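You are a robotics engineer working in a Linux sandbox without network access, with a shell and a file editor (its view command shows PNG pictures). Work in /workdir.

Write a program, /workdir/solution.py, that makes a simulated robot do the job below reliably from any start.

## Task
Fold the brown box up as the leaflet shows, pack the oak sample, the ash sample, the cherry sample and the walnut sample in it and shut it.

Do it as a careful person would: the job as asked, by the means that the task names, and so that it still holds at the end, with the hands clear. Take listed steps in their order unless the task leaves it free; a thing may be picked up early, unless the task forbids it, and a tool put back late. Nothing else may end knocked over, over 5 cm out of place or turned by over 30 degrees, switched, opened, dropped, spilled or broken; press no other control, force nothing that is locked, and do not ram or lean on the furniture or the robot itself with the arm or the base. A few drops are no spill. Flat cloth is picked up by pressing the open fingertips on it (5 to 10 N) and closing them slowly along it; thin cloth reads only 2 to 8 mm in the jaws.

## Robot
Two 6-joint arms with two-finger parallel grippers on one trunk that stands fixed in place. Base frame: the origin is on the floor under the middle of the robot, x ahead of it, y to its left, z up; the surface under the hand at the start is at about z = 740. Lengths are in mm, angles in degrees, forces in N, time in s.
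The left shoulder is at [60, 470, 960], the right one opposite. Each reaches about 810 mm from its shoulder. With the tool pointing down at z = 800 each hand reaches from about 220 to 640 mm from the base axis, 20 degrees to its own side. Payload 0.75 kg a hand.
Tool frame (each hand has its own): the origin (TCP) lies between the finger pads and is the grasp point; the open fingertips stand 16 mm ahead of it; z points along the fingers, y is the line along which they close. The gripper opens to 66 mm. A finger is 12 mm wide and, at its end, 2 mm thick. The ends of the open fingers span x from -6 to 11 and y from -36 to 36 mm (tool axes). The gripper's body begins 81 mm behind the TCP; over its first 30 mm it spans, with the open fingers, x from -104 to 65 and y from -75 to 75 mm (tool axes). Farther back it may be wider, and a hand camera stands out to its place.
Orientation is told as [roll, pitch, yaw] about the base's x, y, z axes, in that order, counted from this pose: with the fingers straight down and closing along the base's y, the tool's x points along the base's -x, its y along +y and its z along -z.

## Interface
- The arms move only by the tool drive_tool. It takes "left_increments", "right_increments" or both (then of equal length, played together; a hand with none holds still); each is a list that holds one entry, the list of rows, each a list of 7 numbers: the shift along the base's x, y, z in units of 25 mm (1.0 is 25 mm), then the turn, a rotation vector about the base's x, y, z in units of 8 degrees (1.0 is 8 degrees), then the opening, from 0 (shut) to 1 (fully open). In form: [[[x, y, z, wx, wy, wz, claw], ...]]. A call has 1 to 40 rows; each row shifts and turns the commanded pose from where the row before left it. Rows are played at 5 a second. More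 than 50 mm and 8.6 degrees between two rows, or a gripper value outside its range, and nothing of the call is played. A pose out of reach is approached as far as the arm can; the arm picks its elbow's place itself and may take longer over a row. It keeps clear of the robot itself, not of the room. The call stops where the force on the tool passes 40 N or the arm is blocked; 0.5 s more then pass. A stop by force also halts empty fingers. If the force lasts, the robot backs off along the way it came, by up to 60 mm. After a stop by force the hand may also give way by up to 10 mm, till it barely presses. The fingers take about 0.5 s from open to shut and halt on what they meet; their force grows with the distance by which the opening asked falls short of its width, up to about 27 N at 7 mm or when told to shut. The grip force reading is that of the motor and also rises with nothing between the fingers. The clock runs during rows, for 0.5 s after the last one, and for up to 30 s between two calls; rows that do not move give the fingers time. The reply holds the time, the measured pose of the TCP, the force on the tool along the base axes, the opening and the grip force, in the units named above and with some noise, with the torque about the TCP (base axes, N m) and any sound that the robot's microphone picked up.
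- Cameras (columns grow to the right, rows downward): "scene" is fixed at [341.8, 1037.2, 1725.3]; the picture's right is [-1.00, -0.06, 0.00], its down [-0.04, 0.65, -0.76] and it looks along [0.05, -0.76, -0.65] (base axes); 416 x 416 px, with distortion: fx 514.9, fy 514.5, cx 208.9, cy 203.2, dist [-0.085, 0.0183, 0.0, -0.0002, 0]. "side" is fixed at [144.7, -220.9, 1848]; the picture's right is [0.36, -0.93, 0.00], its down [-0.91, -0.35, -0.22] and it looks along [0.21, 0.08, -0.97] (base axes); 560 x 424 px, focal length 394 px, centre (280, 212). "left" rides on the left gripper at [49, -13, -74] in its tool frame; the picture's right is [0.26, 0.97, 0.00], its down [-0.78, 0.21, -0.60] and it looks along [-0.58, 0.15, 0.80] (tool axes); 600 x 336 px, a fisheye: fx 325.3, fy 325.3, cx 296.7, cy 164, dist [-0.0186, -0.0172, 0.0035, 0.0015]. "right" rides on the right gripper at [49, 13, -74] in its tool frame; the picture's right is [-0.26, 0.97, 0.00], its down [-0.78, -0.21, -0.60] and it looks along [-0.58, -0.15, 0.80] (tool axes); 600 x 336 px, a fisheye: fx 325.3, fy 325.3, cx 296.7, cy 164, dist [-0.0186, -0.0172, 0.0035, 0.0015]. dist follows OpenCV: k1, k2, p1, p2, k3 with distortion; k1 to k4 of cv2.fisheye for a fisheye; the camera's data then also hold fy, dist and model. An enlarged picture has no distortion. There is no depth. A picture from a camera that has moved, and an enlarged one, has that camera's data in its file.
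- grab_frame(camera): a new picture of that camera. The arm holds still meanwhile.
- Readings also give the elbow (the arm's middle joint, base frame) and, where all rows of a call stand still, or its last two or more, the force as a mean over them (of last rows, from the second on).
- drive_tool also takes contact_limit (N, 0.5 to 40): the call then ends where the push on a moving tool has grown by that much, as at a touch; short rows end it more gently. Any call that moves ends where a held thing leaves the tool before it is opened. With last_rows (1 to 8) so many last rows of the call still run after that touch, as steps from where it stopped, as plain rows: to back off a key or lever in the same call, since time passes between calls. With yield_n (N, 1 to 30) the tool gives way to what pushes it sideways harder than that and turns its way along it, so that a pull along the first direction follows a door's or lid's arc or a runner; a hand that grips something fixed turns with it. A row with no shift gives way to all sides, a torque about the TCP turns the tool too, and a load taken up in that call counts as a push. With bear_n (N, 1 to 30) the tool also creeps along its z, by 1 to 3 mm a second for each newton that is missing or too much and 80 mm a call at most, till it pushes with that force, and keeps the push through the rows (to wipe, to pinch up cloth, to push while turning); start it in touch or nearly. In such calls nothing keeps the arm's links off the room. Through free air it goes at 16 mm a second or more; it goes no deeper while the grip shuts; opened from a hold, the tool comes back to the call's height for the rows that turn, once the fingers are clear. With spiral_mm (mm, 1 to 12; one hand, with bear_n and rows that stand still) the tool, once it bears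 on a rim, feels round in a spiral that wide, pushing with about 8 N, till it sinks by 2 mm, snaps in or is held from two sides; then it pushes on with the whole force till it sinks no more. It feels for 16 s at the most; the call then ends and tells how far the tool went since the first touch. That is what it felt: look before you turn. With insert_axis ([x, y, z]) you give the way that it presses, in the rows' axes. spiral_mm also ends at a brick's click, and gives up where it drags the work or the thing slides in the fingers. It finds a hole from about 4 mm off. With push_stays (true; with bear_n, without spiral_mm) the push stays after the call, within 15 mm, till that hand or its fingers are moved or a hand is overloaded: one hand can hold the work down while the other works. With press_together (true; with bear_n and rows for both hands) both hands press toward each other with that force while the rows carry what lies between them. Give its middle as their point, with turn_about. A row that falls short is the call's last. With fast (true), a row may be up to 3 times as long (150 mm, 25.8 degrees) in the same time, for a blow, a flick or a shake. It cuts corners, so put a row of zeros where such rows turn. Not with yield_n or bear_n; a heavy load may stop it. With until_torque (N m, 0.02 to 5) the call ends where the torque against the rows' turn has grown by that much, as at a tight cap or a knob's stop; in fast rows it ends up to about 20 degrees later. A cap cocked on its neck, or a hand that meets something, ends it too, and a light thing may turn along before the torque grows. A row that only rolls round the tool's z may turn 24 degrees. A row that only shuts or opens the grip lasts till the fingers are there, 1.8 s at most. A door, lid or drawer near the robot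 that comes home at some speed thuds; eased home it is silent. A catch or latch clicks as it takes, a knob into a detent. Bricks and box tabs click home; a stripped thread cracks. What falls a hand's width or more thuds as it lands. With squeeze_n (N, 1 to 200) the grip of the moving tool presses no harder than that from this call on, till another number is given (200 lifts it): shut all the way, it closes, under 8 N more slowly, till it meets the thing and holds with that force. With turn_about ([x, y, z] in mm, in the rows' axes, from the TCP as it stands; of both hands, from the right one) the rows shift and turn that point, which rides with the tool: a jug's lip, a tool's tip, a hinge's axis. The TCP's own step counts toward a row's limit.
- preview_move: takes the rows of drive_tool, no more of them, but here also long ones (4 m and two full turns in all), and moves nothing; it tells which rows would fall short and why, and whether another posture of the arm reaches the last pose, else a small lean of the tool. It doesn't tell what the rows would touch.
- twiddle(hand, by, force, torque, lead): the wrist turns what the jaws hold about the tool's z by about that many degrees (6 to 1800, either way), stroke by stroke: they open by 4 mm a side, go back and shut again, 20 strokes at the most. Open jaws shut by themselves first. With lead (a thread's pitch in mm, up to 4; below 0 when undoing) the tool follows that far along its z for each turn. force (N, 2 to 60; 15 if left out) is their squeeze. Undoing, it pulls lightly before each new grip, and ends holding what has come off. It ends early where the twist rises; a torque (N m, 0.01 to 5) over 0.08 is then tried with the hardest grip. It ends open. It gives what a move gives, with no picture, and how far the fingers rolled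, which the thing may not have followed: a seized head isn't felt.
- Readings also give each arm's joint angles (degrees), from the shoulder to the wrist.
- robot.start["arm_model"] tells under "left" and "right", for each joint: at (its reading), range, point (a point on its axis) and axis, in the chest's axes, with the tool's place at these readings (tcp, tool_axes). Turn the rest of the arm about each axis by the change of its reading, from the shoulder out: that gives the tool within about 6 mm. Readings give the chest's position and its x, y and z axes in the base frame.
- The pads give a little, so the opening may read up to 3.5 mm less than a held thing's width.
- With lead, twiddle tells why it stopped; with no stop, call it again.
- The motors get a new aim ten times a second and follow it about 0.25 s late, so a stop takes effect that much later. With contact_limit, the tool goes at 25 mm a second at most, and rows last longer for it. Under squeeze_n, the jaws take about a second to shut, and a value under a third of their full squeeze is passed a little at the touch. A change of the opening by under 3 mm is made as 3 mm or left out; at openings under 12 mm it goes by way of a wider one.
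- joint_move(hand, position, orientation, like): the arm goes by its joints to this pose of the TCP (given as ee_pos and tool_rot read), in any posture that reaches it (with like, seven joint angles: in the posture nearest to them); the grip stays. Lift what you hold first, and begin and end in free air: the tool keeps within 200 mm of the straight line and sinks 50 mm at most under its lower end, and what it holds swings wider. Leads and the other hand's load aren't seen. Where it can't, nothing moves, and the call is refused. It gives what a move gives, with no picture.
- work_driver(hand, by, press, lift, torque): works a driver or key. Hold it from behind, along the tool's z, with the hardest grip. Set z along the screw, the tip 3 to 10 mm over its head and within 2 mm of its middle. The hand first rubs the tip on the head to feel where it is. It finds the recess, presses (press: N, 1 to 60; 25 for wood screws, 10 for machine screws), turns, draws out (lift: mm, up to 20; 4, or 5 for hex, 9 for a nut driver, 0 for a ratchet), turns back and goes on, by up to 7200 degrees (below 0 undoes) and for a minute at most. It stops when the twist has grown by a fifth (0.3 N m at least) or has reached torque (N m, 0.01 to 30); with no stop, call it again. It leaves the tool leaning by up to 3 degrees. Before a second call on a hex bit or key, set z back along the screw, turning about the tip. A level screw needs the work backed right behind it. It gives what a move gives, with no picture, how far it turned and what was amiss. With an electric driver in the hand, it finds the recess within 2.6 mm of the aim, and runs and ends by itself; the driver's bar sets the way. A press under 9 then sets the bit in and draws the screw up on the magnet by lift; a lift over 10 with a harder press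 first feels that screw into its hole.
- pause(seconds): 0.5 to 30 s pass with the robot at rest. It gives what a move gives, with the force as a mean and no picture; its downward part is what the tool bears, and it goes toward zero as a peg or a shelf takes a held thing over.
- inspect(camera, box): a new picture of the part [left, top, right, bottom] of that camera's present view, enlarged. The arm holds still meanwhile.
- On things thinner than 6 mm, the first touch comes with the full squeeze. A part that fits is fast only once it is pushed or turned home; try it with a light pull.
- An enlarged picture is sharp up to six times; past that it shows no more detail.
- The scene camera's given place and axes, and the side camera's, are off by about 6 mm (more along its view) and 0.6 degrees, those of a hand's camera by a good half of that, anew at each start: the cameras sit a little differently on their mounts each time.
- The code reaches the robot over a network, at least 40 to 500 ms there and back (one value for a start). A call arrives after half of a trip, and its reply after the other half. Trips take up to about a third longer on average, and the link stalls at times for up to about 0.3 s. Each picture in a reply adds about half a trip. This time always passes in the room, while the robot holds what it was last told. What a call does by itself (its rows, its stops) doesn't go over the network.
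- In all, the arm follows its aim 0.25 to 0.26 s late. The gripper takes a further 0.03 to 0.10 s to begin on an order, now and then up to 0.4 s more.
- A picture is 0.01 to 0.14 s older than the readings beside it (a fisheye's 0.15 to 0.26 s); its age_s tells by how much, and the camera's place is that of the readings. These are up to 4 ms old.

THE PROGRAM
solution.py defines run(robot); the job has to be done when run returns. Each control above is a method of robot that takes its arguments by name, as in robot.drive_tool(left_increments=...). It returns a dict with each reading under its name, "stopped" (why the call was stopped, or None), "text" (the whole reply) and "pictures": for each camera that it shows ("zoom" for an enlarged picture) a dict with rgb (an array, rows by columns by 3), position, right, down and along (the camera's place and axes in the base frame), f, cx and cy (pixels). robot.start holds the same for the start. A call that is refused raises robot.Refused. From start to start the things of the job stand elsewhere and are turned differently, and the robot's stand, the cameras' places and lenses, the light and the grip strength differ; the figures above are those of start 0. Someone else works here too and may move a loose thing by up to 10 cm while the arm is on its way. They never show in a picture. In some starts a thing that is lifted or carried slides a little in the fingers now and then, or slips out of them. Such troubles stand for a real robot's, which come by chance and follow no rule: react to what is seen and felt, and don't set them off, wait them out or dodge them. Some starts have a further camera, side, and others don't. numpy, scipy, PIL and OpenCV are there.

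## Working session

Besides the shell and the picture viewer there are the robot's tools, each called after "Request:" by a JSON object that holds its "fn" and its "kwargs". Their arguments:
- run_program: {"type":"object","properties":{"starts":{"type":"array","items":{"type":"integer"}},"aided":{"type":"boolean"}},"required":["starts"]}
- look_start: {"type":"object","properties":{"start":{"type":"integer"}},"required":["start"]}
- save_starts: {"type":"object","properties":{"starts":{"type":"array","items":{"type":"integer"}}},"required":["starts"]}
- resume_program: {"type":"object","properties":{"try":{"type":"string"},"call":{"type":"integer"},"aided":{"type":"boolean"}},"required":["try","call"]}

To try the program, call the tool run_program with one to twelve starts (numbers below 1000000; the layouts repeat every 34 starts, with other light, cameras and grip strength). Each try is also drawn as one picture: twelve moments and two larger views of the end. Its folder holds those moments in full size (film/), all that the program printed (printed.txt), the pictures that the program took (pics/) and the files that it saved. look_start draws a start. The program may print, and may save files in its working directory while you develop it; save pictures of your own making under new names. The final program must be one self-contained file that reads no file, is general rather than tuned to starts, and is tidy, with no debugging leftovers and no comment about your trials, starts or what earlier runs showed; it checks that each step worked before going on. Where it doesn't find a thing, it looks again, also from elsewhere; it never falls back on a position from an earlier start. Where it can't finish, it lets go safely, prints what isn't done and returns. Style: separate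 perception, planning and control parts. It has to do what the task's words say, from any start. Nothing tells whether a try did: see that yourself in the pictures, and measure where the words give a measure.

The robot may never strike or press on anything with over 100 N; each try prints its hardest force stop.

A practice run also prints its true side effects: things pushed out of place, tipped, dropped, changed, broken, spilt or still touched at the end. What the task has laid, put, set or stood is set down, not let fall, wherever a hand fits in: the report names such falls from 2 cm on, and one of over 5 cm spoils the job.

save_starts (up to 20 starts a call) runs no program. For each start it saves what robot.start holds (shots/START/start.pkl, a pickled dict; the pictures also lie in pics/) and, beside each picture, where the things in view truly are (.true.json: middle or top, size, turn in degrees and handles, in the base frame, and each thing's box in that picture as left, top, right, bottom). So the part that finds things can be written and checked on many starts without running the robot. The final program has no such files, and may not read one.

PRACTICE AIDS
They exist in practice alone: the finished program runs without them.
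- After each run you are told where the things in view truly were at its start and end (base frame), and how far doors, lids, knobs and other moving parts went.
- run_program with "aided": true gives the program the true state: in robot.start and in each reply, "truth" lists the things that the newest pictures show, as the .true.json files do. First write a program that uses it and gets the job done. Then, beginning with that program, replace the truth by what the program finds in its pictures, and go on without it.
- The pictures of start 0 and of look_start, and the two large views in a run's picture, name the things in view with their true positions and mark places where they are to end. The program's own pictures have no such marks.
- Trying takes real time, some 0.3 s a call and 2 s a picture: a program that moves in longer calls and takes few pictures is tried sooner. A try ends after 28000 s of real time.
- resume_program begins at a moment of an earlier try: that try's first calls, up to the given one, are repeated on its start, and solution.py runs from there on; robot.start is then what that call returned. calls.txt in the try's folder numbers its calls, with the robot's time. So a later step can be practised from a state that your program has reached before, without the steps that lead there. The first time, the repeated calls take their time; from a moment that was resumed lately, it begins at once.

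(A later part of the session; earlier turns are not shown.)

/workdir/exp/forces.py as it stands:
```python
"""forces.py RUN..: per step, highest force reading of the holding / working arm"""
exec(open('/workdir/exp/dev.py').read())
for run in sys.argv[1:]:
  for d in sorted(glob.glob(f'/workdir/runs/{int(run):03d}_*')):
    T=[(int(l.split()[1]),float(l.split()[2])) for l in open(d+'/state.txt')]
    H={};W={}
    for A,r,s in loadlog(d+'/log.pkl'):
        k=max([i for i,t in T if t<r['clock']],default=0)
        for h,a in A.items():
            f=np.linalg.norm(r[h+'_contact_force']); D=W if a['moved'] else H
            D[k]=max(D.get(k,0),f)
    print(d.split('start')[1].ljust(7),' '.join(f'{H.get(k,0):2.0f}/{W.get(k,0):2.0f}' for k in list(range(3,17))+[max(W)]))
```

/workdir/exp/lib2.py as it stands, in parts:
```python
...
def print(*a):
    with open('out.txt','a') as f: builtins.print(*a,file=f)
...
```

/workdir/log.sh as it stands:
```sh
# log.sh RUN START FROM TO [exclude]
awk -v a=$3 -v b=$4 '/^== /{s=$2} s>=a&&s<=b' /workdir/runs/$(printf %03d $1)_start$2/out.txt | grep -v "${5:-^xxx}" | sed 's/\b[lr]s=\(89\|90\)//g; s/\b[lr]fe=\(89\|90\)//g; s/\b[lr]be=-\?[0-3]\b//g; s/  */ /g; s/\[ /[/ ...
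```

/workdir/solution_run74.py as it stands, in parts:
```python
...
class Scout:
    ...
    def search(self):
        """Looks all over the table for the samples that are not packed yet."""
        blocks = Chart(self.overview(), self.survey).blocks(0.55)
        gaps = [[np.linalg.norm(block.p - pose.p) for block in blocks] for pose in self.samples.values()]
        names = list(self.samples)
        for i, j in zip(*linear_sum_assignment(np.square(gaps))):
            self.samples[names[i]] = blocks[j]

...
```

```bash
cd /workdir && python3 exp/forces.py 75; ./log.sh 75 540643 9 10 "missing" | cut -c1-130; ./log.sh 75 557616 11 12 "missing" | cut -c1-130; grep -h offsets runs/075*/out.txt | cut -c1-120
```

```text
540643  37/35 34/28 31/ 7 32/ 5 31/ 9 32/32 32/27 32/30 26/24 25/31 26/34  0/ 0  0/ 0  0/ 0 26/34
557616  30/28 29/33 26/ 6 27/ 5 26/15 28/28 29/31 25/29 26/27 25/33 24/32  0/ 0  0/ 0  0/ 0 24/32
== 9 rolling the front wall over real 350 oak[311, 427, 750]12/0 ash[410, -372, 750]16/0 che[572, 424, 750]-126/0 wal[545, -318, 7
350 roll_front<attempt R[-0 -175 84] e[-0 -0 1] F[2 1 2] w66 iw=5 rbe=-16 lbe=-15 wt=58 rs=88 ls=87 fw=15 lfe=82 rfe=86 B(-0,3,1) 
353 roll_front<attempt R[1 -150 4] e[1 -0 -2] F[-2 -1 3] w66 iw=5 wt=58 fw=15 rfe=86 lfe=82 rbe=-16 lbe=-15 rs=88 ls=87 B(-0,3,1) 
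354 settle<roll_front R[1 -150 7] e[1 -0 1] F[2 0 -4] w66 iw=5 wt=58 fw=15 rfe=86 lfe=82 rbe=-16 lbe=-15 rs=88 ls=87 B(-0,3,1) 
356 roll_front<attempt R[-0 -126 25] e[-0 -2 -2] F[-2 -3 -5] w66 iw=5 wt=58 fw=37 rfe=86 lfe=82 rbe=-16 lbe=-15 rs=88 ls=87 B(-0,3
358 roll_front<attempt R[-0 -114 36] e[-0 -2 -1] F[1 -3 -7] w66 iw=5 wt=58 fw=59 rfe=86 lfe=85 rbe=-16 lbe=-15 rs=88 ls=85 B(-0,3,
359 roll_front<attempt R[-0 -103 41] e[-0 -2 0] F[1 -3 -4] w66 iw=5 wt=58 fw=75 rfe=88 lfe=87 rbe=-16 lbe=-15 rs=87 ls=84 B(-0,3,1
360 roll_front<attempt R[-1 -96 44] e[-1 0 2] F[-4 -6 -0] w66 iw=5 wt=58 fw=86 rbe=-16 lbe=-15 rs=87 ls=84 B(-0,3,1) 
361 roll_front<attempt R[2 -94 41] e[2 -1 1] F[-0 -2 2] w60 iw=5 wt=56 fw=88 lfe=92 rbe=-16 lbe=-15 rs=87 ls=84 B(-0,3,1) 
364 roll_front<attempt R[1 -97 40] e[1 -3 0] F[-1 -3 -3] w52 iw=6 wt=72 fw=85 rbe=-16 lbe=-15 rs=87 ls=85 B(-0,3,1) 
367 roll_front<attempt R[-1 -98 37] e[-1 -5 -3] F[-3 -3 3] w48 iw=11 wt=91 fw=84 rbe=-16 lbe=-15 B(-0,3,1) 
369 roll_front<attempt R[-1 -97 36] e[-1 -4 -4] F[-5 -5 7] w45 iw=25 wt=90 fw=85 rbe=-16 lbe=-15 B(-0,3,1) 
370 roll_front<attempt R[-1 -96 31] e[-1 -3 -3] F[-3 -4 6] w42 iw=36 wt=88 fw=86 rbe=-16 lbe=-15 B(-0,3,1) 
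371 roll_front<attempt R[-1 -94 25] e[-1 -1 -0] F[1 1 6] w37 iw=35 wt=98 fw=89 rbe=-16 lbe=-15 B(-0,3,1) 
373 roll_front<attempt R[0 -93 18] e[0 -0 0] F[1 2 5] w28 iw=51 fw=89 wt=98 rbe=-16 lbe=-15 B(-0,3,1) 
374 roll_front<attempt R[0 -92 17] e[0 1 4] F[4 5 1] w20 iw=63 fw=89 wt=96 rbe=-16 lbe=-15 B(-0,3,1) 
376 pinch_roll<roll_front R[-2 -81 14] e[-2 -0 3] F[-7 -7 6] w26 iw=60 fw=90 wt=97 rbe=-16 lbe=-15 B(-0,3,1) 
377 pinch_roll<roll_front R[-2 -84 15] e[-2 4 4] F[0 -1 1] w19 iw=89 fw=90 wt=78 rbe=-16 lbe=-15 B(-0,3,1) 
380 pinch_roll<roll_front R[-1 -87 15] e[-1 1 3] F[4 5 1] w10 iw=112 fw=90 wt=67 rbe=-16 lbe=-15 B(1,3,1) 
384 pinch_roll<roll_front R[-1 -89 14] e[-1 -1 3] F[-3 -4 26] w9 iw=98 fw=90 wt=82 rbe=-16 lbe=-15 B(1,3,1) heard: click, click 
386 pinch_roll<roll_front R[0 -85 13] e[0 -1 2] F[-3 -5 2] w19 iw=97 fw=90 wt=82 rbe=-16 lbe=-15 B(1,3,1) 
388 grip<pinch_roll R[0 -84 13] e[0 -0 2] F[-3 -4 1] w35 iw=97 fw=90 wt=82 rbe=-16 lbe=-15 B(1,3,1) 
389 lift<pinch_roll R[-1 -84 70] e[-1 1 -1] F[-0 -1 -3] w35 wt=82 iw=97 fw=90 rbe=-16 lbe=-15 B(1,3,1) 
392 roll_front<attempt R[-55 -110 122] e[1 0 1] F[4 4 -2] w66 rbe=-16 lbe=-15 wt=82 fw=90 iw=97 B(1,3,1) 
 fitting [{'front': 90, 'top': 90, 'inner': 90}, {'front': 90, 'top': 90, 'inner': 90}] margin 4950 | rbe=-16 lbe=-15 wt=82 fw=90 
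== 10 locking its tabs real 393 oak[311, 427, 750]12/0 ash[410, -372, 750]16/0 che[572, 424, 750]-126/0 wal[545, -318, 750]-18/0
397 lock_front<attempt R[-1 -87 62] e[-1 -0 0] F[1 -0 1] w66 wt=82 iw=97 fw=90 rbe=-16 lbe=-15 B(1,3,1) 
399 lock_front<attempt R[-2 -87 53] e[-2 -1 -0] F[-4 -3 14] w65 wt=84 iw=95 fw=90 rbe=-16 lbe=-15 B(1,3,1) 
400 lock_front<attempt R[-2 -87 52] e[-2 -1 -1] F[-5 -3 21] w66 wt=88 iw=91 fw=90 rbe=-16 lbe=-15 B(1,3,1) 
402 lock_front<attempt R[-2 -87 52] e[-2 -1 -1] F[-1 2 30] w65 wt=89 iw=90 fw=90 rbe=-16 lbe=-15 B(1,3,1) 
403 lift<lock_front R[-2 -89 94] e[-2 -2 1] F[-0 -0 -3] w66 wt=89 iw=90 fw=89 rbe=-16 lbe=-15 B(1,3,1) 
== 11 folding the far wing real 477 oak[552, 316, 750]127/0 ash[515, -332, 750]-163/0 che[605, 392, 750]-151/0 wal[423, -435, 750]
471 lift<hold L[-2 74 30] e[0 1 -3] F[5 -4 -4] w52 wt=88 iw=91 fw=89 lbe=-10 rbe=-13 B(2,3,1) 
477 hold<crease_lid L[6 489 127] e[-2 1 -3] F[5 -1 -1] w64 wt=88 iw=91 fw=89 rbe=-13 B(2,3,1) 
484 hold<crease_lid R[3 151 28] e[3 1 3] F[-5 -5 2] w51 rbe=-13 lbe=-10 iw=91 B(2,3,1) 
485 hold<crease_lid R[-0 150 5] e[-0 0 -1] F[-4 -4 3] w51 rbe=-13 lbe=-10 iw=91 B(2,3,1) 
487 hold<crease_lid R[-1 149 -4] e[-1 -1 -7] F[-2 -6 25] w50 rbe=-13 lbe=-10 iw=91 B(2,3,1) 
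491 nip<fold_up L[74 244 43] e[0 -1 0] F[-4 2 2] w58 rbe=-13 lbe=-10 iw=91 B(2,3,1) 
 see left True [102. 133. 0.1 1.1] [402.1 -65.1 1.6] [-2.1 2.6 0.1] B(4,0,0)
493 nip<fold_up L[73 244 6] e[-1 -1 -1] F[-2 0 2] w58 rbe=-13 lbe=-10 iw=91 B(4,0,0) 
496 nip<fold_up L[67 244 3] e[1 -1 0] F[13 -2 4] w57 rbe=-13 lbe=-10 iw=91 B(4,0,0) 
497 nip<fold_up L[67 244 3] e[0 -1 -0] F[4 5 23] w56 rbe=-13 lbe=-10 iw=91 B(4,0,0) 
502 grip<nip L[68 244 3] e[1 -1 -0] F[7 4 23] w54 rbe=-13 lbe=-10 iw=91 B(4,0,0) 
508 roll<nip L[67 244 2] e[0 -1 -1] F[17 -5 20] w51 rlw=36 rbe=-13 lbe=-10 iw=91 B(4,0,0) 
511 nip<fold_up L[66 246 6] e[-1 1 1] F[-6 4 1] w66 rlw=13 rbe=-13 lbe=-10 iw=91 B(4,0,0) 
513 sweep<fold_up L[123 245 3] e[1 -0 3] F[12 -2 7] w64 rlw=13 rbe=-13 lbe=-10 iw=91 B(4,0,0) 
516 sweep<fold_up L[60 246 22] e[4 1 6] F[5 -1 6] w66 rlw=131 rbe=-13 lbe=-10 iw=91 B(7,1,2) 
517 sweep<fold_up L[51 246 6] e[-2 1 -4] F[3 0 10] w66 rlw=172 rbe=-13 lbe=-10 iw=91 B(7,1,2) 
518 sweep<fold_up L[51 246 6] e[-1 1 -3] F[1 -0 11] w66 rlw=172 rbe=-13 lbe=-10 iw=91 B(7,1,2) 
519 sweep<fold_up L[51 246 6] e[-1 1 -2] F[0 1 12] w65 rlw=172 rbe=-13 lbe=-10 iw=91 B(7,1,2) 
520 sweep<fold_up L[51 246 6] e[-1 1 -1] F[1 3 15] w65 rlw=172 rbe=-13 lbe=-10 iw=91 B(7,1,2) 
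525 sweep<fold_up L[51 246 6] e[-1 1 -1] F[0 2 16] w65 rlw=172 rbe=-13 lbe=-10 iw=91 B(7,1,2) 
526 sweep<fold_up L[79 246 27] e[-4 1 -5] F[-3 2 2] w66 rlw=103 rbe=-13 lbe=-10 iw=91 B(7,1,2) 
528 lift<sweep L[77 248 81] e[-6 3 -6] F[-1 1 -2] w66 rlw=102 rbe=-13 lbe=-10 iw=91 B(7,1,2) 
530 withdraw<fold_up L[15 246 95] e[-3 1 -7] F[4 -4 -2] w66 rbe=-13 lbe=-10 rlw=102 iw=91 B(7,2,2) 
 see left True [77. 105. 0.1 2.3] [403.3 -62.5 3.6] [1.3 2.6 2. ] B(6,-1,0)
 fitting [{'wing+': 102}, {'wing+': 104}] | rbe=-13 lbe=-10 rlw=102 iw=91
== 12 folding the near wing real 534 oak[552, 316, 750]127/0 ash[515, -332, 750]-163/0 che[605, 392, 750]-151/0 wal[423, -435, 750
534 nip<fold_up L[-77 246 37] e[-3 1 -6] F[2 -1 1] w56 rbe=-13 lbe=-10 rlw=102 iw=91 B(6,-1,0) 
 see left True [49. 80. 0.1 1. ] [406.3 -63.5 3.9] [2.9 -1. 0.3] B(3,0,0)
536 nip<fold_up L[-76 247 6] e[-2 2 -1] F[-2 4 1] w56 rbe=-13 lbe=-10 rlw=102 iw=91 B(3,0,0) 
537 settle<nip L[-74 242 8] e[0 -3 1] F[-1 2 0] w56 rbe=-13 lbe=-10 rlw=102 iw=91 B(3,0,0) 
538 settle<nip L[-74 245 7] e[0 0 -0] F[2 -2 0] w56 rbe=-13 lbe=-10 rlw=102 iw=91 B(3,0,0) 
540 nip<fold_up L[-68 246 3] e[-2 1 -0] F[-13 3 14] w55 rbe=-13 lbe=-10 rlw=102 iw=91 B(3,0,0) 
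541 nip<fold_up L[-68 247 3] e[-1 2 -0] F[-9 -1 31] w56 rbe=-13 lbe=-10 rlw=102 iw=91 B(3,0,0) 
547 grip<nip L[-68 247 2] e[-1 2 -1] F[-13 -2 31] w55 rbe=-13 lbe=-10 rlw=102 iw=91 B(3,0,0) 
553 roll<nip L[-66 247 2] e[1 2 -1] F[-14 3 28] w52 llw=37 rbe=-13 lbe=-10 rlw=102 iw=91 B(3,0,0) 
555 nip<fold_up L[-65 244 5] e[2 -1 0] F[3 -4 -2] w66 llw=14 rbe=-13 lbe=-10 rlw=102 iw=91 B(3,0,0) 
557 sweep<fold_up L[-128 245 3] e[-6 0 3] F[-19 11 21] w63 llw=14 rbe=-13 lbe=-10 rlw=102 iw=91 B(4,-1,0) 
560 sweep<fold_up L[-56 245 15] e[-1 0 -1] F[-8 4 8] w66 llw=137 rbe=-13 lbe=-10 rlw=102 iw=91 B(-1,-1,-4) 
561 sweep<fold_up L[-53 245 11] e[-0 -0 0] F[-4 3 8] w66 llw=153 rbe=-13 lbe=-10 rlw=102 iw=91 B(-1,-1,-4) 
562 sweep<fold_up L[-53 245 10] e[-0 -0 1] F[-4 4 8] w66 llw=155 rbe=-13 lbe=-10 rlw=102 iw=91 B(-1,-1,-4) 
563 sweep<fold_up L[-52 245 10] e[-0 -0 1] F[-5 4 8] w66 llw=158 rbe=-13 lbe=-10 rlw=102 iw=91 B(-1,-1,-4) 
564 sweep<fold_up L[-52 245 8] e[0 -0 1] F[-5 3 8] w66 llw=163 rbe=-13 lbe=-10 rlw=102 iw=91 B(-1,-1,-4) 
569 sweep<fold_up L[-52 245 7] e[0 -0 0] F[-3 3 6] w66 llw=165 rbe=-13 lbe=-10 rlw=102 iw=91 B(-1,-1,-4) 
571 sweep<fold_up L[-81 244 33] e[2 -1 1] F[4 -4 -2] w66 llw=97 rbe=-13 lbe=-10 rlw=102 iw=91 B(-1,-1,-4) 
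572 lift<sweep L[-83 245 86] e[0 0 -1] F[1 0 -2] w66 llw=97 rbe=-13 lbe=-10 rlw=102 iw=91 B(-1,-1,-4) 
574 withdraw<fold_up L[-18 245 102] e[0 -0 -0] F[-5 3 -1] w66 rbe=-13 lbe=-10 rlw=102 llw=97 iw=91 B(-1,-1,-4) 
 see left True [69. 96. 0.3 4.2] [402.7 -65.2 -0. ] [-3.6 -1.7 -4. ] B(2,0,0)
 fitting [{'wing-': 98}, {'wing-': 98}] | rbe=-13 lbe=-10 rlw=102 llw=97 iw=91
offsets ['scene', 'side'] [-0.  -0.3  0.   1.  -0.7 -0.9] [-0.8  0.  -0.1  0.6  1.9  2.4] {'oak': '[256 380]', 'ash': '[
offsets ['scene', 'side'] [ 0.2  0.  -0.1 -0.1  1.2  1.2] [ 0.3  0.4 -0.2 -0.7  1.2  2.1] {'oak': '[588 124]', 'ash': '[
```

```bash
cd /workdir && cat > exp/sees.py <<'E'
import sys,glob,re,collections
for run in sys.argv[1:]:
  for d in sorted(glob.glob(f'/workdir/runs/{int(run):03d}_*')):
    step=0; prev=''; out=[]
    for l in open(d+'/out.txt'):
        if l.startswith('== '): step=int(l.split()[1])
        elif l.startswith('  see '):
            q=[float(x) for x in re.search(r'\[([^]]*)\]',l).group(1).split()]
            if step>0 and ('False' in l or q[3]>3.5 or q[2]>0.42): out.append(f"{step}:{prev}:{l.split()[1][0]}{'F' if 'False' in l else ''}{q}")
        elif l[0].isdigit(): prev=l.split()[1].split('<')[0]
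    print(run,d.split('start')[1],' '.join(out))
E
python3 exp/sees.py 65 73 75
```

```text
65 255240 12:withdraw:l[74.0, 100.0, 0.1, 4.1]
65 330749 
65 331996 14:fold_ear:lF[0.0, 0.0, 0.0, 0.0]
65 387778 
65 472271 
65 503852 
65 504597 
65 520952 
65 583100 
65 599255 
65 624349 4:withdraw:r[71.0, 137.0, 0.1, 4.2] 12:nip:lF[0.0, 0.0, 0.0, 0.0]
65 951287 
73 116025 
73 330749 
73 387778 4:withdraw:r[72.0, 137.0, 0.5, 2.5] 6:fold_ear:r[97.0, 187.0, 0.5, 1.6]
73 472271 12:nip:lF[0.0, 0.0, 0.0, 0.0]
73 503852 
73 504597 
73 520952 
73 583100 
73 599255 22:stand_over:r[137.0, 212.0, 0.5, 1.1]
73 630378 4:withdraw:l[83.0, 137.0, 0.2, 3.6]
73 70706 
73 887228 6:fold_ear:l[88.0, 190.0, 0.5, 1.6] 11:withdraw:r[82.0, 110.0, 0.2, 3.7]
75 540643 
75 557616 4:nip:r[70.0, 99.0, 0.5, 1.1] 12:withdraw:l[69.0, 96.0, 0.3, 4.2]
```

```bash
cd /workdir && ls && wc -l src/*.py
```

```text
__pycache__
curl.sh
dry.sh
exp
exp_bak_1400
last.sh
log.sh
pics
runs
shots
show.sh
show2.sh
solution.py
solution_run74.py
src
src_bak_1600
src_bak_run58
src_bak_run59
src_bak_run65
src_bak_run73
src_bak_run74
start0
sum.sh
tr.sh
   14 src/00_head.py
  179 src/10_geometry.py
  293 src/20_vision.py
  108 src/30_samples.py
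  400 src/40_planning.py
  197 src/50_control.py
  721 src/60_job.py
 1912 total
```

```bash
cd /workdir && cat src/60_job.py | head -420
```

```text
# ======================================================================================
# The job
# ======================================================================================

class Scout:
    """Moves the cameras about and keeps track of the box and the samples."""

    def __init__(self, rig):
        self.rig, self.survey = rig, rig.survey
        self.cameras = [name for name in ("scene", "side") if name in rig.robot.start["pictures"]]
        self.samples, self.chart, self.fixed = {}, None, None
        self.overviews = 0

    def arm_at(self, point):
        return self.rig.arms["left" if point[1] > 0 else "right"]

    @property
    def fore(self):
        """The arm at the box's front."""
        return self.arm_at(-self.survey.box.R[:, 1])

    @property
    def aft(self):
        """The arm at the box's lid."""
        return self.arm_at(self.survey.box.R[:, 1])

    def look_at(self, points, distance, **turns):
        """Each hand takes a picture of the point on its side."""
        goals = {}
        for point in points:
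            arm = self.arm_at(point)
            height = clearance(self.survey.box, self.survey.angles, point, point, 30) - 30
            goals[arm] = viewing(point, facing(arm.hand, point, **turns), distance + height)
        self.rig.travel(goals)
        return [self.rig.look(arm.hand) for arm in goals]

    def overview(self):
        """Pictures of both ends of the table, from other places each time, and from the fixed cameras."""
        views, aside = [], (0, 60, -60)[self.overviews % 3]
        self.overviews += 1
        for x, y, lean in ((540, 330 + aside, 0), (400, 480 - aside / 2, -15)):
            views += self.look_at([vec(x, y, TABLE_Z), vec(x, -y, TABLE_Z)], 330, lean=lean)
        return views + [self.rig.look(name) for name in self.cameras]

    def ends(self):
        """Points near the two ends of the box, one for each hand to look at."""
        ends = sorted(self.survey.box @ [(0, 220, 0), (0, -110, 0)], key=lambda point: -point[1])
        return [np.clip(ends[0], (340, 150, 0), (400, 300, 1e3)), np.clip(ends[1], (340, -300, 0), (400, -150, 1e3))]

    def explore(self):
        """Finds the blank and the samples, and learns from the blank how far the arms' readings are off."""
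        self.survey.forget()
        views = [self.rig.look(name) for name in (*self.cameras, *self.rig.arms)]
        self.survey.unsettle(25, 5, find_blank(views))
        misfits = sum(not self.survey.absorb(view) for view in views)
        for distance, lean, tilt, spin in ((300, -15, 0, 0), (260, 0, -20, -75), (260, 0, 20, 75), (280, -25, -25, 0)):
            for view in self.look_at(self.ends(), distance, lean=lean, tilt=tilt, spin=spin):
                misfits += self.survey.missing(view) > ASKEW or not self.survey.absorb(view)
                views.append(view)
        if misfits > 2:
            raise Trouble("the pictures of the blank do not agree")
        chart = Chart(views + self.overview(), self.survey)
        blocks = chart.blocks()
        if len(blocks) < 4:
            raise Trouble("not all samples are to be seen")
        self.chart, self.samples = chart, chart.named(blocks[:4])
        movable = chart.covered(work_zone(self.survey.box, self.survey.box)[:-1] + self.outlines())
        bare = cv2.morphologyEx(np.uint8(chart.bare), cv2.MORPH_CLOSE, np.ones((5, 5))) > 0
        self.fixed = ~bare & (chart.room(movable) > 20)

    def outlines(self, but=None):
        return [pose @ SAMPLE_CORNERS for name, pose in self.samples.items() if name != but]

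    def sight(self, views):
        """The box's rough pose: the one last known, unless these pictures show the table in its place."""
        if max(self.survey.missing(view) for view in views) < ASKEW:
            return self.survey.box
        return self.survey.seek(views + [self.rig.look("scene")])

    def check_box(self, arm):
        """Makes sure that the box has not been moved, from where the hand is. Gives the picture."""
        view = self.rig.look(arm.hand)
        if distance(self.sight([view]), self.survey.box) > 25:
            raise Trouble("the box has moved")
        return view

    def see_box(self, arm):
        """Measures the box's place anew, from where the hand is. Gives the picture."""
        view = self.check_box(arm)
        self.survey.unsettle(3, 1)
        self.survey.absorb(view)
        return view

    def find_box(self):
        """Measures the box's place with both hands, also where it has moved far."""
        for lean in (-10, -22):
            views = self.look_at(self.ends(), 280, lean=lean)
            self.survey.unsettle(10, 3, self.sight(views))
            if sum(self.survey.absorb(view) for view in views):
                return
        raise Trouble("the box is not to be seen")

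    def stand_over(self):
        """Brings the fore hand's camera over the box, and the other hand away."""
        self.rig.travel({self.aft: standing_by(self.aft.hand)})
        self.rig.travel({self.fore: viewing(vec(0, 0, 0), upright(-Y), 300).placed(self.survey.box)})

    def look_inside(self):
        """Poses of the samples in the box."""
        self.stand_over()
        view = self.see_box(self.fore)
        return samples_in_box(view, self.survey.camera(view), self.survey.box)

    def search(self):
        """Looks all over the table for the samples that are not packed yet."""
        blocks = Chart(self.overview(), self.survey).blocks(0.55)
        gaps = [[np.linalg.norm(block.p - pose.p) for block in blocks] for pose in self.samples.values()]
        names = list(self.samples)
        for i, j in zip(*linear_sum_assignment(np.square(gaps))):
            self.samples[names[i]] = blocks[j]

    def see_sample(self, name):
        """Hovers over a sample and measures its pose. Gives the arm that did."""
        for _ in range(4):
            guess = self.samples[name]
            arm = self.arm_at(guess.p)
            self.rig.travel({arm: sample_view(arm.hand, guess)})
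            view = self.rig.look(arm.hand)
            others = [pose for other, pose in self.samples.items() if other != name]
            blocks = [block for block in Chart([view], self.survey).blocks(0.5)
                      if all(np.linalg.norm(block.p - other.p) > 35 for other in others)]
            block = min(blocks, key=lambda block: np.linalg.norm(block.p - guess.p), default=None)
            pose = block and np.linalg.norm(block.p - guess.p) < 160 and fit_sample(view, self.survey.camera(view), block)
            if not pose:
                self.search()
                continue
            self.samples[name] = pose
            if np.linalg.norm(pose.p - guess.p) < 25 and abs(wrap(2 * (pose.yaw - guess.yaw))) < 50:
                return arm
        raise Trouble(f"the {name} sample is not to be seen")


class Packer:
    """Handles the samples."""

    SLOTS = [(x, y, CARD) for x in (31, -31) for y in (46, -32)]

    def __init__(self, rig, scout):
        self.rig, self.scout, self.survey = rig, scout, rig.survey
        self.filled, self.fallen = [], False

    def is_on(self, pose, slot, within):
        return np.linalg.norm(self.survey.box @ slot - pose.p) < within

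    def slide(self, arm, name):
        """Slides a sample to where the hand can take it."""
        rig, scout, box = self.rig, self.scout, self.survey.box
        blocked = scout.fixed | scout.chart.covered(scout.outlines(name) + work_zone(box, box)[:-1])
        aims = slide_into_reach(scout.chart, arm.hand, scout.samples[name], blocked)
        rig.travel({arm: aims[0].copy(push=(0, 0, 0), shift=15 * Z)}, 60)
        rig.move(arm, aims[0].copy(push=aims[0].push * Z))
        rig.play({arm: aims}, rest=2)
        rig.lift(arm, 40)
        scout.samples[name] = scout.samples[name].shifted(aims[-1].tool.p - aims[0].tool.p)

    def reach_for(self, name):
        """Hovers over a sample, having slid it into reach if need be. Gives the arm and its grip."""
        for _ in range(4):
            arm = self.scout.see_sample(name)
            aim = gripping_aim(arm.hand, self.scout.samples[name])
            if aim:
                return arm, aim
            self.slide(arm, name)
        raise Trouble(f"the {name} sample does not come into reach")

    def reach_in(self, name):
        """The arm and its grip for a sample that has fallen into the box, or None if there is none."""
        scout = self.scout
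        for pose in scout.look_inside():
            if not any(self.is_on(pose, slot, 20) for slot in self.filled):
                aim = gripping_aim(scout.fore.hand, pose, NARROW)
                if not aim:
                    raise Trouble(f"the {name} sample has fallen where it cannot be gripped")
                scout.samples[name] = pose
                return scout.fore, aim
        self.rig.travel({scout.fore: standing_by(scout.fore.hand)})
        return None

    def take(self, name):
        """Grips a sample. Gives the arm."""
        rig = self.rig
        for _ in range(4):
            arm, aim = self.fallen and self.reach_in(name) or self.reach_for(name)
            rig.travel({arm: aim.copy(shift=80 * Z)}, 80)
            rig.move(arm, aim.copy(shift=24 * Z), speed=1.5)
            rig.settle(arm)
            rig.move(arm, aim)
            if arm.astray < 8:
                rig.grip(arm, 0, squeeze_n=200)
                if arm.loaded:
                    return arm
                rig.grip(arm, OPENING)
            rig.lift(arm, 40)
        raise Trouble(f"the {name} sample cannot be gripped")

    def set_down(self, arm, aim):
        rig = self.rig
        rig.settle(arm, carrying=True)
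        rig.move(arm, aim.copy(opening=0, shift=4 * Z), aim.copy(opening=0, push=-5 * Z), speed=0.7, carrying=True)
        if arm.astray > 12:
            raise Trouble("something is in the sample's way")
        if not arm.loaded:
            raise Slipped("a sample slipped from the fingers")
        rig.grip(arm, NARROW)
        rig.lift(arm, 55)

    def put(self, arm, name, place):
        """Sets the held sample down on the table."""
        aim = gripping_aim(arm.hand, place, 0)
        self.rig.travel({arm: aim.copy(shift=30 * Z)}, 38, carrying=True)
        self.set_down(arm, aim)
        self.scout.samples[name] = place

    def shift(self, name, carry):
        """Takes a sample and has it carried somewhere. If that fails, the sample goes back to where it was."""
        for _ in range(4):
            arm = self.take(name)
            try:
                self.rig.move(arm, arm.aim.copy(shift=30 * Z), carrying=True, rest=0)
                return carry(arm, name)
            except Slipped:
                tool, survey = arm.tool, self.survey
                self.fallen = bool(survey.angles) and clearance(survey.box, survey.angles, tool.p, tool.p, 0) > 0
                if not self.fallen:
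                    self.scout.samples[name] = on_table(*tool.p[:2], tool.yaw)
                self.rig.grip(arm, NARROW)
            except Trouble:
                if arm.loaded:
                    self.put(arm, name, self.scout.samples[name])
                raise
        raise Trouble(f"the {name} sample keeps slipping")

    def make_room(self):
        """Brings all samples within reach and out of the blank's way."""
        scout, chart, box = self.scout, self.scout.chart, self.survey.box
        zone = chart.covered(work_zone(box, working_place(box)))

        def park(arm, name):
            taken = scout.fixed | zone | chart.covered(scout.outlines(name))
            self.put(arm, name, parking_place(chart, arm.hand, scout.samples[name], taken))

        for name in scout.samples:
            if not gripping_aim(scout.arm_at(scout.samples[name].p).hand, scout.samples[name]):
                self.reach_for(name)
            if chart.room(zone)[chart.covered([scout.samples[name] @ SAMPLE_CORNERS])].min() < 28:
                self.shift(name, park)

    def stow(self, arm, name):
        """Carries the held sample into the box and sets it down on the free place nearest to that arm's end."""
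        rig, box = self.rig, self.survey.box
        end = np.sign((box.inverse() @ SHOULDER[arm.hand])[1])
        slot = max((slot for slot in self.SLOTS if slot not in self.filled), key=lambda slot: end * slot[1])
        aim = fingertip(slot + 8 * Z, leaning(upright(end * Y), end * Y, GRIP_LEAN), 0).placed(box)
        height = clearance(box, self.survey.angles, arm.tool.p, box @ slot, 85)
        entry = [aim.copy(shift=box.R @ vec(0, 170, height - 11))] if end > 0 else []
        entry.append(aim.copy(shift=70 * Z))
        rig.travel({arm: entry[0]}, 80, carrying=True)
        self.scout.check_box(arm)
        rig.move(arm, *entry[1:], aim.copy(shift=28 * Z), carrying=True)
        self.set_down(arm, aim)
        self.filled.append(slot)
        self.fallen = False
        del self.scout.samples[name]
        rig.move(arm, *[aim.copy(opening=OPENING) for aim in reversed(entry)], speed=1.5)
        rig.travel({arm: standing_by(arm.hand)})

    def pack(self, name):
        if name in self.scout.samples:
            self.shift(name, self.stow)

    def count(self):
        """Counts the samples in the box. One that is not there after all is looked for on the table and packed."""
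        scout = self.scout
        inside = scout.look_inside()
        if len(inside) < len(self.SLOTS):
            self.filled = [slot for slot in self.SLOTS if any(self.is_on(pose, slot, 30) for pose in inside)]
            blocks = Chart(scout.overview(), self.survey).blocks()[:len(self.SLOTS) - len(inside)]
            scout.samples = {f"{word} stray": block for word, block in zip(("first", "second", "third", "fourth"), blocks)}
            for name in list(scout.samples):
                self.pack(name)
            if len(inside) + len(blocks) < len(self.SLOTS):
                print(f"Only {len(inside) + len(blocks)} samples are to be seen, though each was set down in the box.")


class Folder:
    """Folds the box. The fore hand works at its front, the aft hand at its lid; one holds while the other folds."""

    def __init__(self, rig, scout):
        self.rig, self.scout, self.survey = rig, scout, rig.survey
        self.angles, self.laid_out = self.survey.angles, False

    @property
    def fore(self):
        return self.scout.fore

    @property
    def aft(self):
        return self.scout.aft

    def move(self, arm, *aims, **options):
        """Like the rig's, with the aims in the box's frame."""
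        self.rig.move(arm, *[aim.placed(self.survey.box) for aim in aims], **options)

    def travel(self, arm, aim):
        self.rig.travel({arm: aim.placed(self.survey.box)})

    def withdraw(self, arm, *by):
        free = arm.aim.copy(push=(0, 0, 0))
        self.rig.move(arm, free, free.copy(shift=self.survey.box.R @ by), speed=1.5, rest=0)

    def hold(self, arm, spot, toward, lean, press):
        """Presses the box down on the table, unless the hand does so already."""
        aim = pressing(spot, toward, lean, 0, press)
        if arm.pushing and distance(arm.aim.tool, aim.placed(self.survey.box).tool) < 20:
            return
        other = self.fore if arm is self.aft else self.aft
        if other.pushing:
            self.rig.travel({other: standing_by(other.hand)})
        self.travel(arm, pressing(spot, toward, lean, 22))
        self.move(arm, pressing(spot, toward, lean, 3))
        self.rig.settle(arm)
        if arm.astray > 11:
            raise Trouble("something is in the holding hand's way")
        self.move(arm, aim)

    def hold_floor(self):
        self.hold(self.aft, vec(0, 72, 0), Y, 42, 20)

    def hold_roll(self):
        self.hold(self.fore, vec(0, -88, WALL), -Y, 45, 15)

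    def confirm(self, name, seen, least):
        """A crease has to keep at least this angle once it is let go."""
        if seen < least:
            self.angles[name] = seen
            raise Trouble(f"the {name} stays at only {seen} degrees")

    def drag(self, frames):
        """Drags the box through these frames with a fingertip of each hand."""
        rig = self.rig
        ways = {self.fore: dragging_aims(self.fore.hand, frames, (-30,) if self.angles else (-80, -50)),
                self.aft: dragging_aims(self.aft.hand, frames, (270, 230, 200))}
        rig.travel({arm: aims[0].copy(push=(0, 0, 0), shift=12 * Z) for arm, aims in ways.items()})
        rig.play({arm: straight(arm.aim, [aims[0].copy(push=aims[0].push * Z)]) for arm, aims in ways.items()})
        rig.play(ways, rest=2)
        rig.play({arm: straight(arm.aim, [arm.aim.copy(push=(0, 0, 0), shift=up * Z) for up in (0, 15)]) for arm in ways})

    def tow(self, frames):
        """Takes the box through these frames by its locked front."""
        rig, arm, grip = self.rig, self.fore, pinching_aim(30, 0, 0)
        self.travel(arm, grip.copy(opening=40, shift=45 * Z))
        self.move(arm, grip.copy(opening=40), grip, squeeze_n=200)
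        rig.play({arm: [grip.placed(frame) for frame in frames]}, rest=2)
        rig.grip(arm, 40)
        rig.lift(arm, 45)

    def lay_out(self, slack=0):
        """Brings the box to the working place, aiming beyond that as far as it has been seen to lag."""
        last, gain = None, 1.0
        for tries in range(slack, slack + 8):
            self.scout.find_box()
            box = self.survey.box
            place = working_place(box)
            if np.linalg.norm(box.p - place.p) < 8 + tries and abs(wrap(box.yaw - place.yaw)) < 2.5 + tries / 4:
                self.laid_out = True
                return
            way = vec(*(place.p - box.p)[:2], 3 * wrap(place.yaw - box.yaw))
            if last is not None:
                gain = np.clip(gain / max(1 - way @ last / (last @ last), 0.3), 1, 1 + 50 / np.linalg.norm(way))
            last = way
            frames = [between(box, place, gain * t) for t in (0, *eased(2.1 + gain * distance(box, place) / 13))]
            (self.tow if self.angles.get("front", 0) > 80 else self.drag)(frames)
            self.survey.unsettle(10, 3, place)
        raise Trouble("the box does not come to its place")

    def nip(self, arm, fold, top, firm=None):
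        """Gets a flat panel off the table: pinches it between its crease and its edge and rolls the hand.

        Beyond the firm angle the pinch is light, which makes the nearer of two close creases give.
        """
        rig, level = self.rig, -3.5

        def roll(start, end, inward, **options):
            self.move(arm, *[fold.nip(angle, max(arm.width + 2, fold.width), press=press, inward=inward).copy(opening=shut)
                             for angle in np.linspace(start, end, 7)], rest=2, **options)

        self.travel(arm, fold.nip(level, fold.span, lift=40, out=7))
        for squeeze in (13, 16, 12, 18):
            self.scout.see_box(arm)
            self.move(arm, fold.nip(level, fold.span, lift=4, out=7))
            rig.settle(arm)
            self.move(arm, fold.nip(level, fold.span, out=7, press=6),
                      fold.nip(level, fold.span, out=-1, press=6, inward=6), speed=0.6)
            press, shut = np.clip(41 - np.linalg.norm(arm.force), 14, 22), fold.width - 10
            self.move(arm, fold.nip(level, fold.span, press=press, inward=8), rest=0)
            rig.grip(arm, shut, rest=0, squeeze_n=squeeze)
            roll(level, firm or top, 8, speed=0.3)
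            if firm:
                roll(firm, top, 4.5, speed=0.9, squeeze_n=7)
            held = arm.width > fold.width - 4
            self.move(arm, fold.nip(top, OPENING, press=6), fold.nip(top / 2, OPENING, press=6),
                      fold.nip(0, OPENING, press=3), fold.nip(0, OPENING, lift=2), rest=0)
            if held:
                return
            self.move(arm, fold.nip(0, OPENING, lift=40, out=7))
        raise Trouble(f"the {fold.name} does not come off the table")

    def sweep(self, arm, fold, top, dwell):
```

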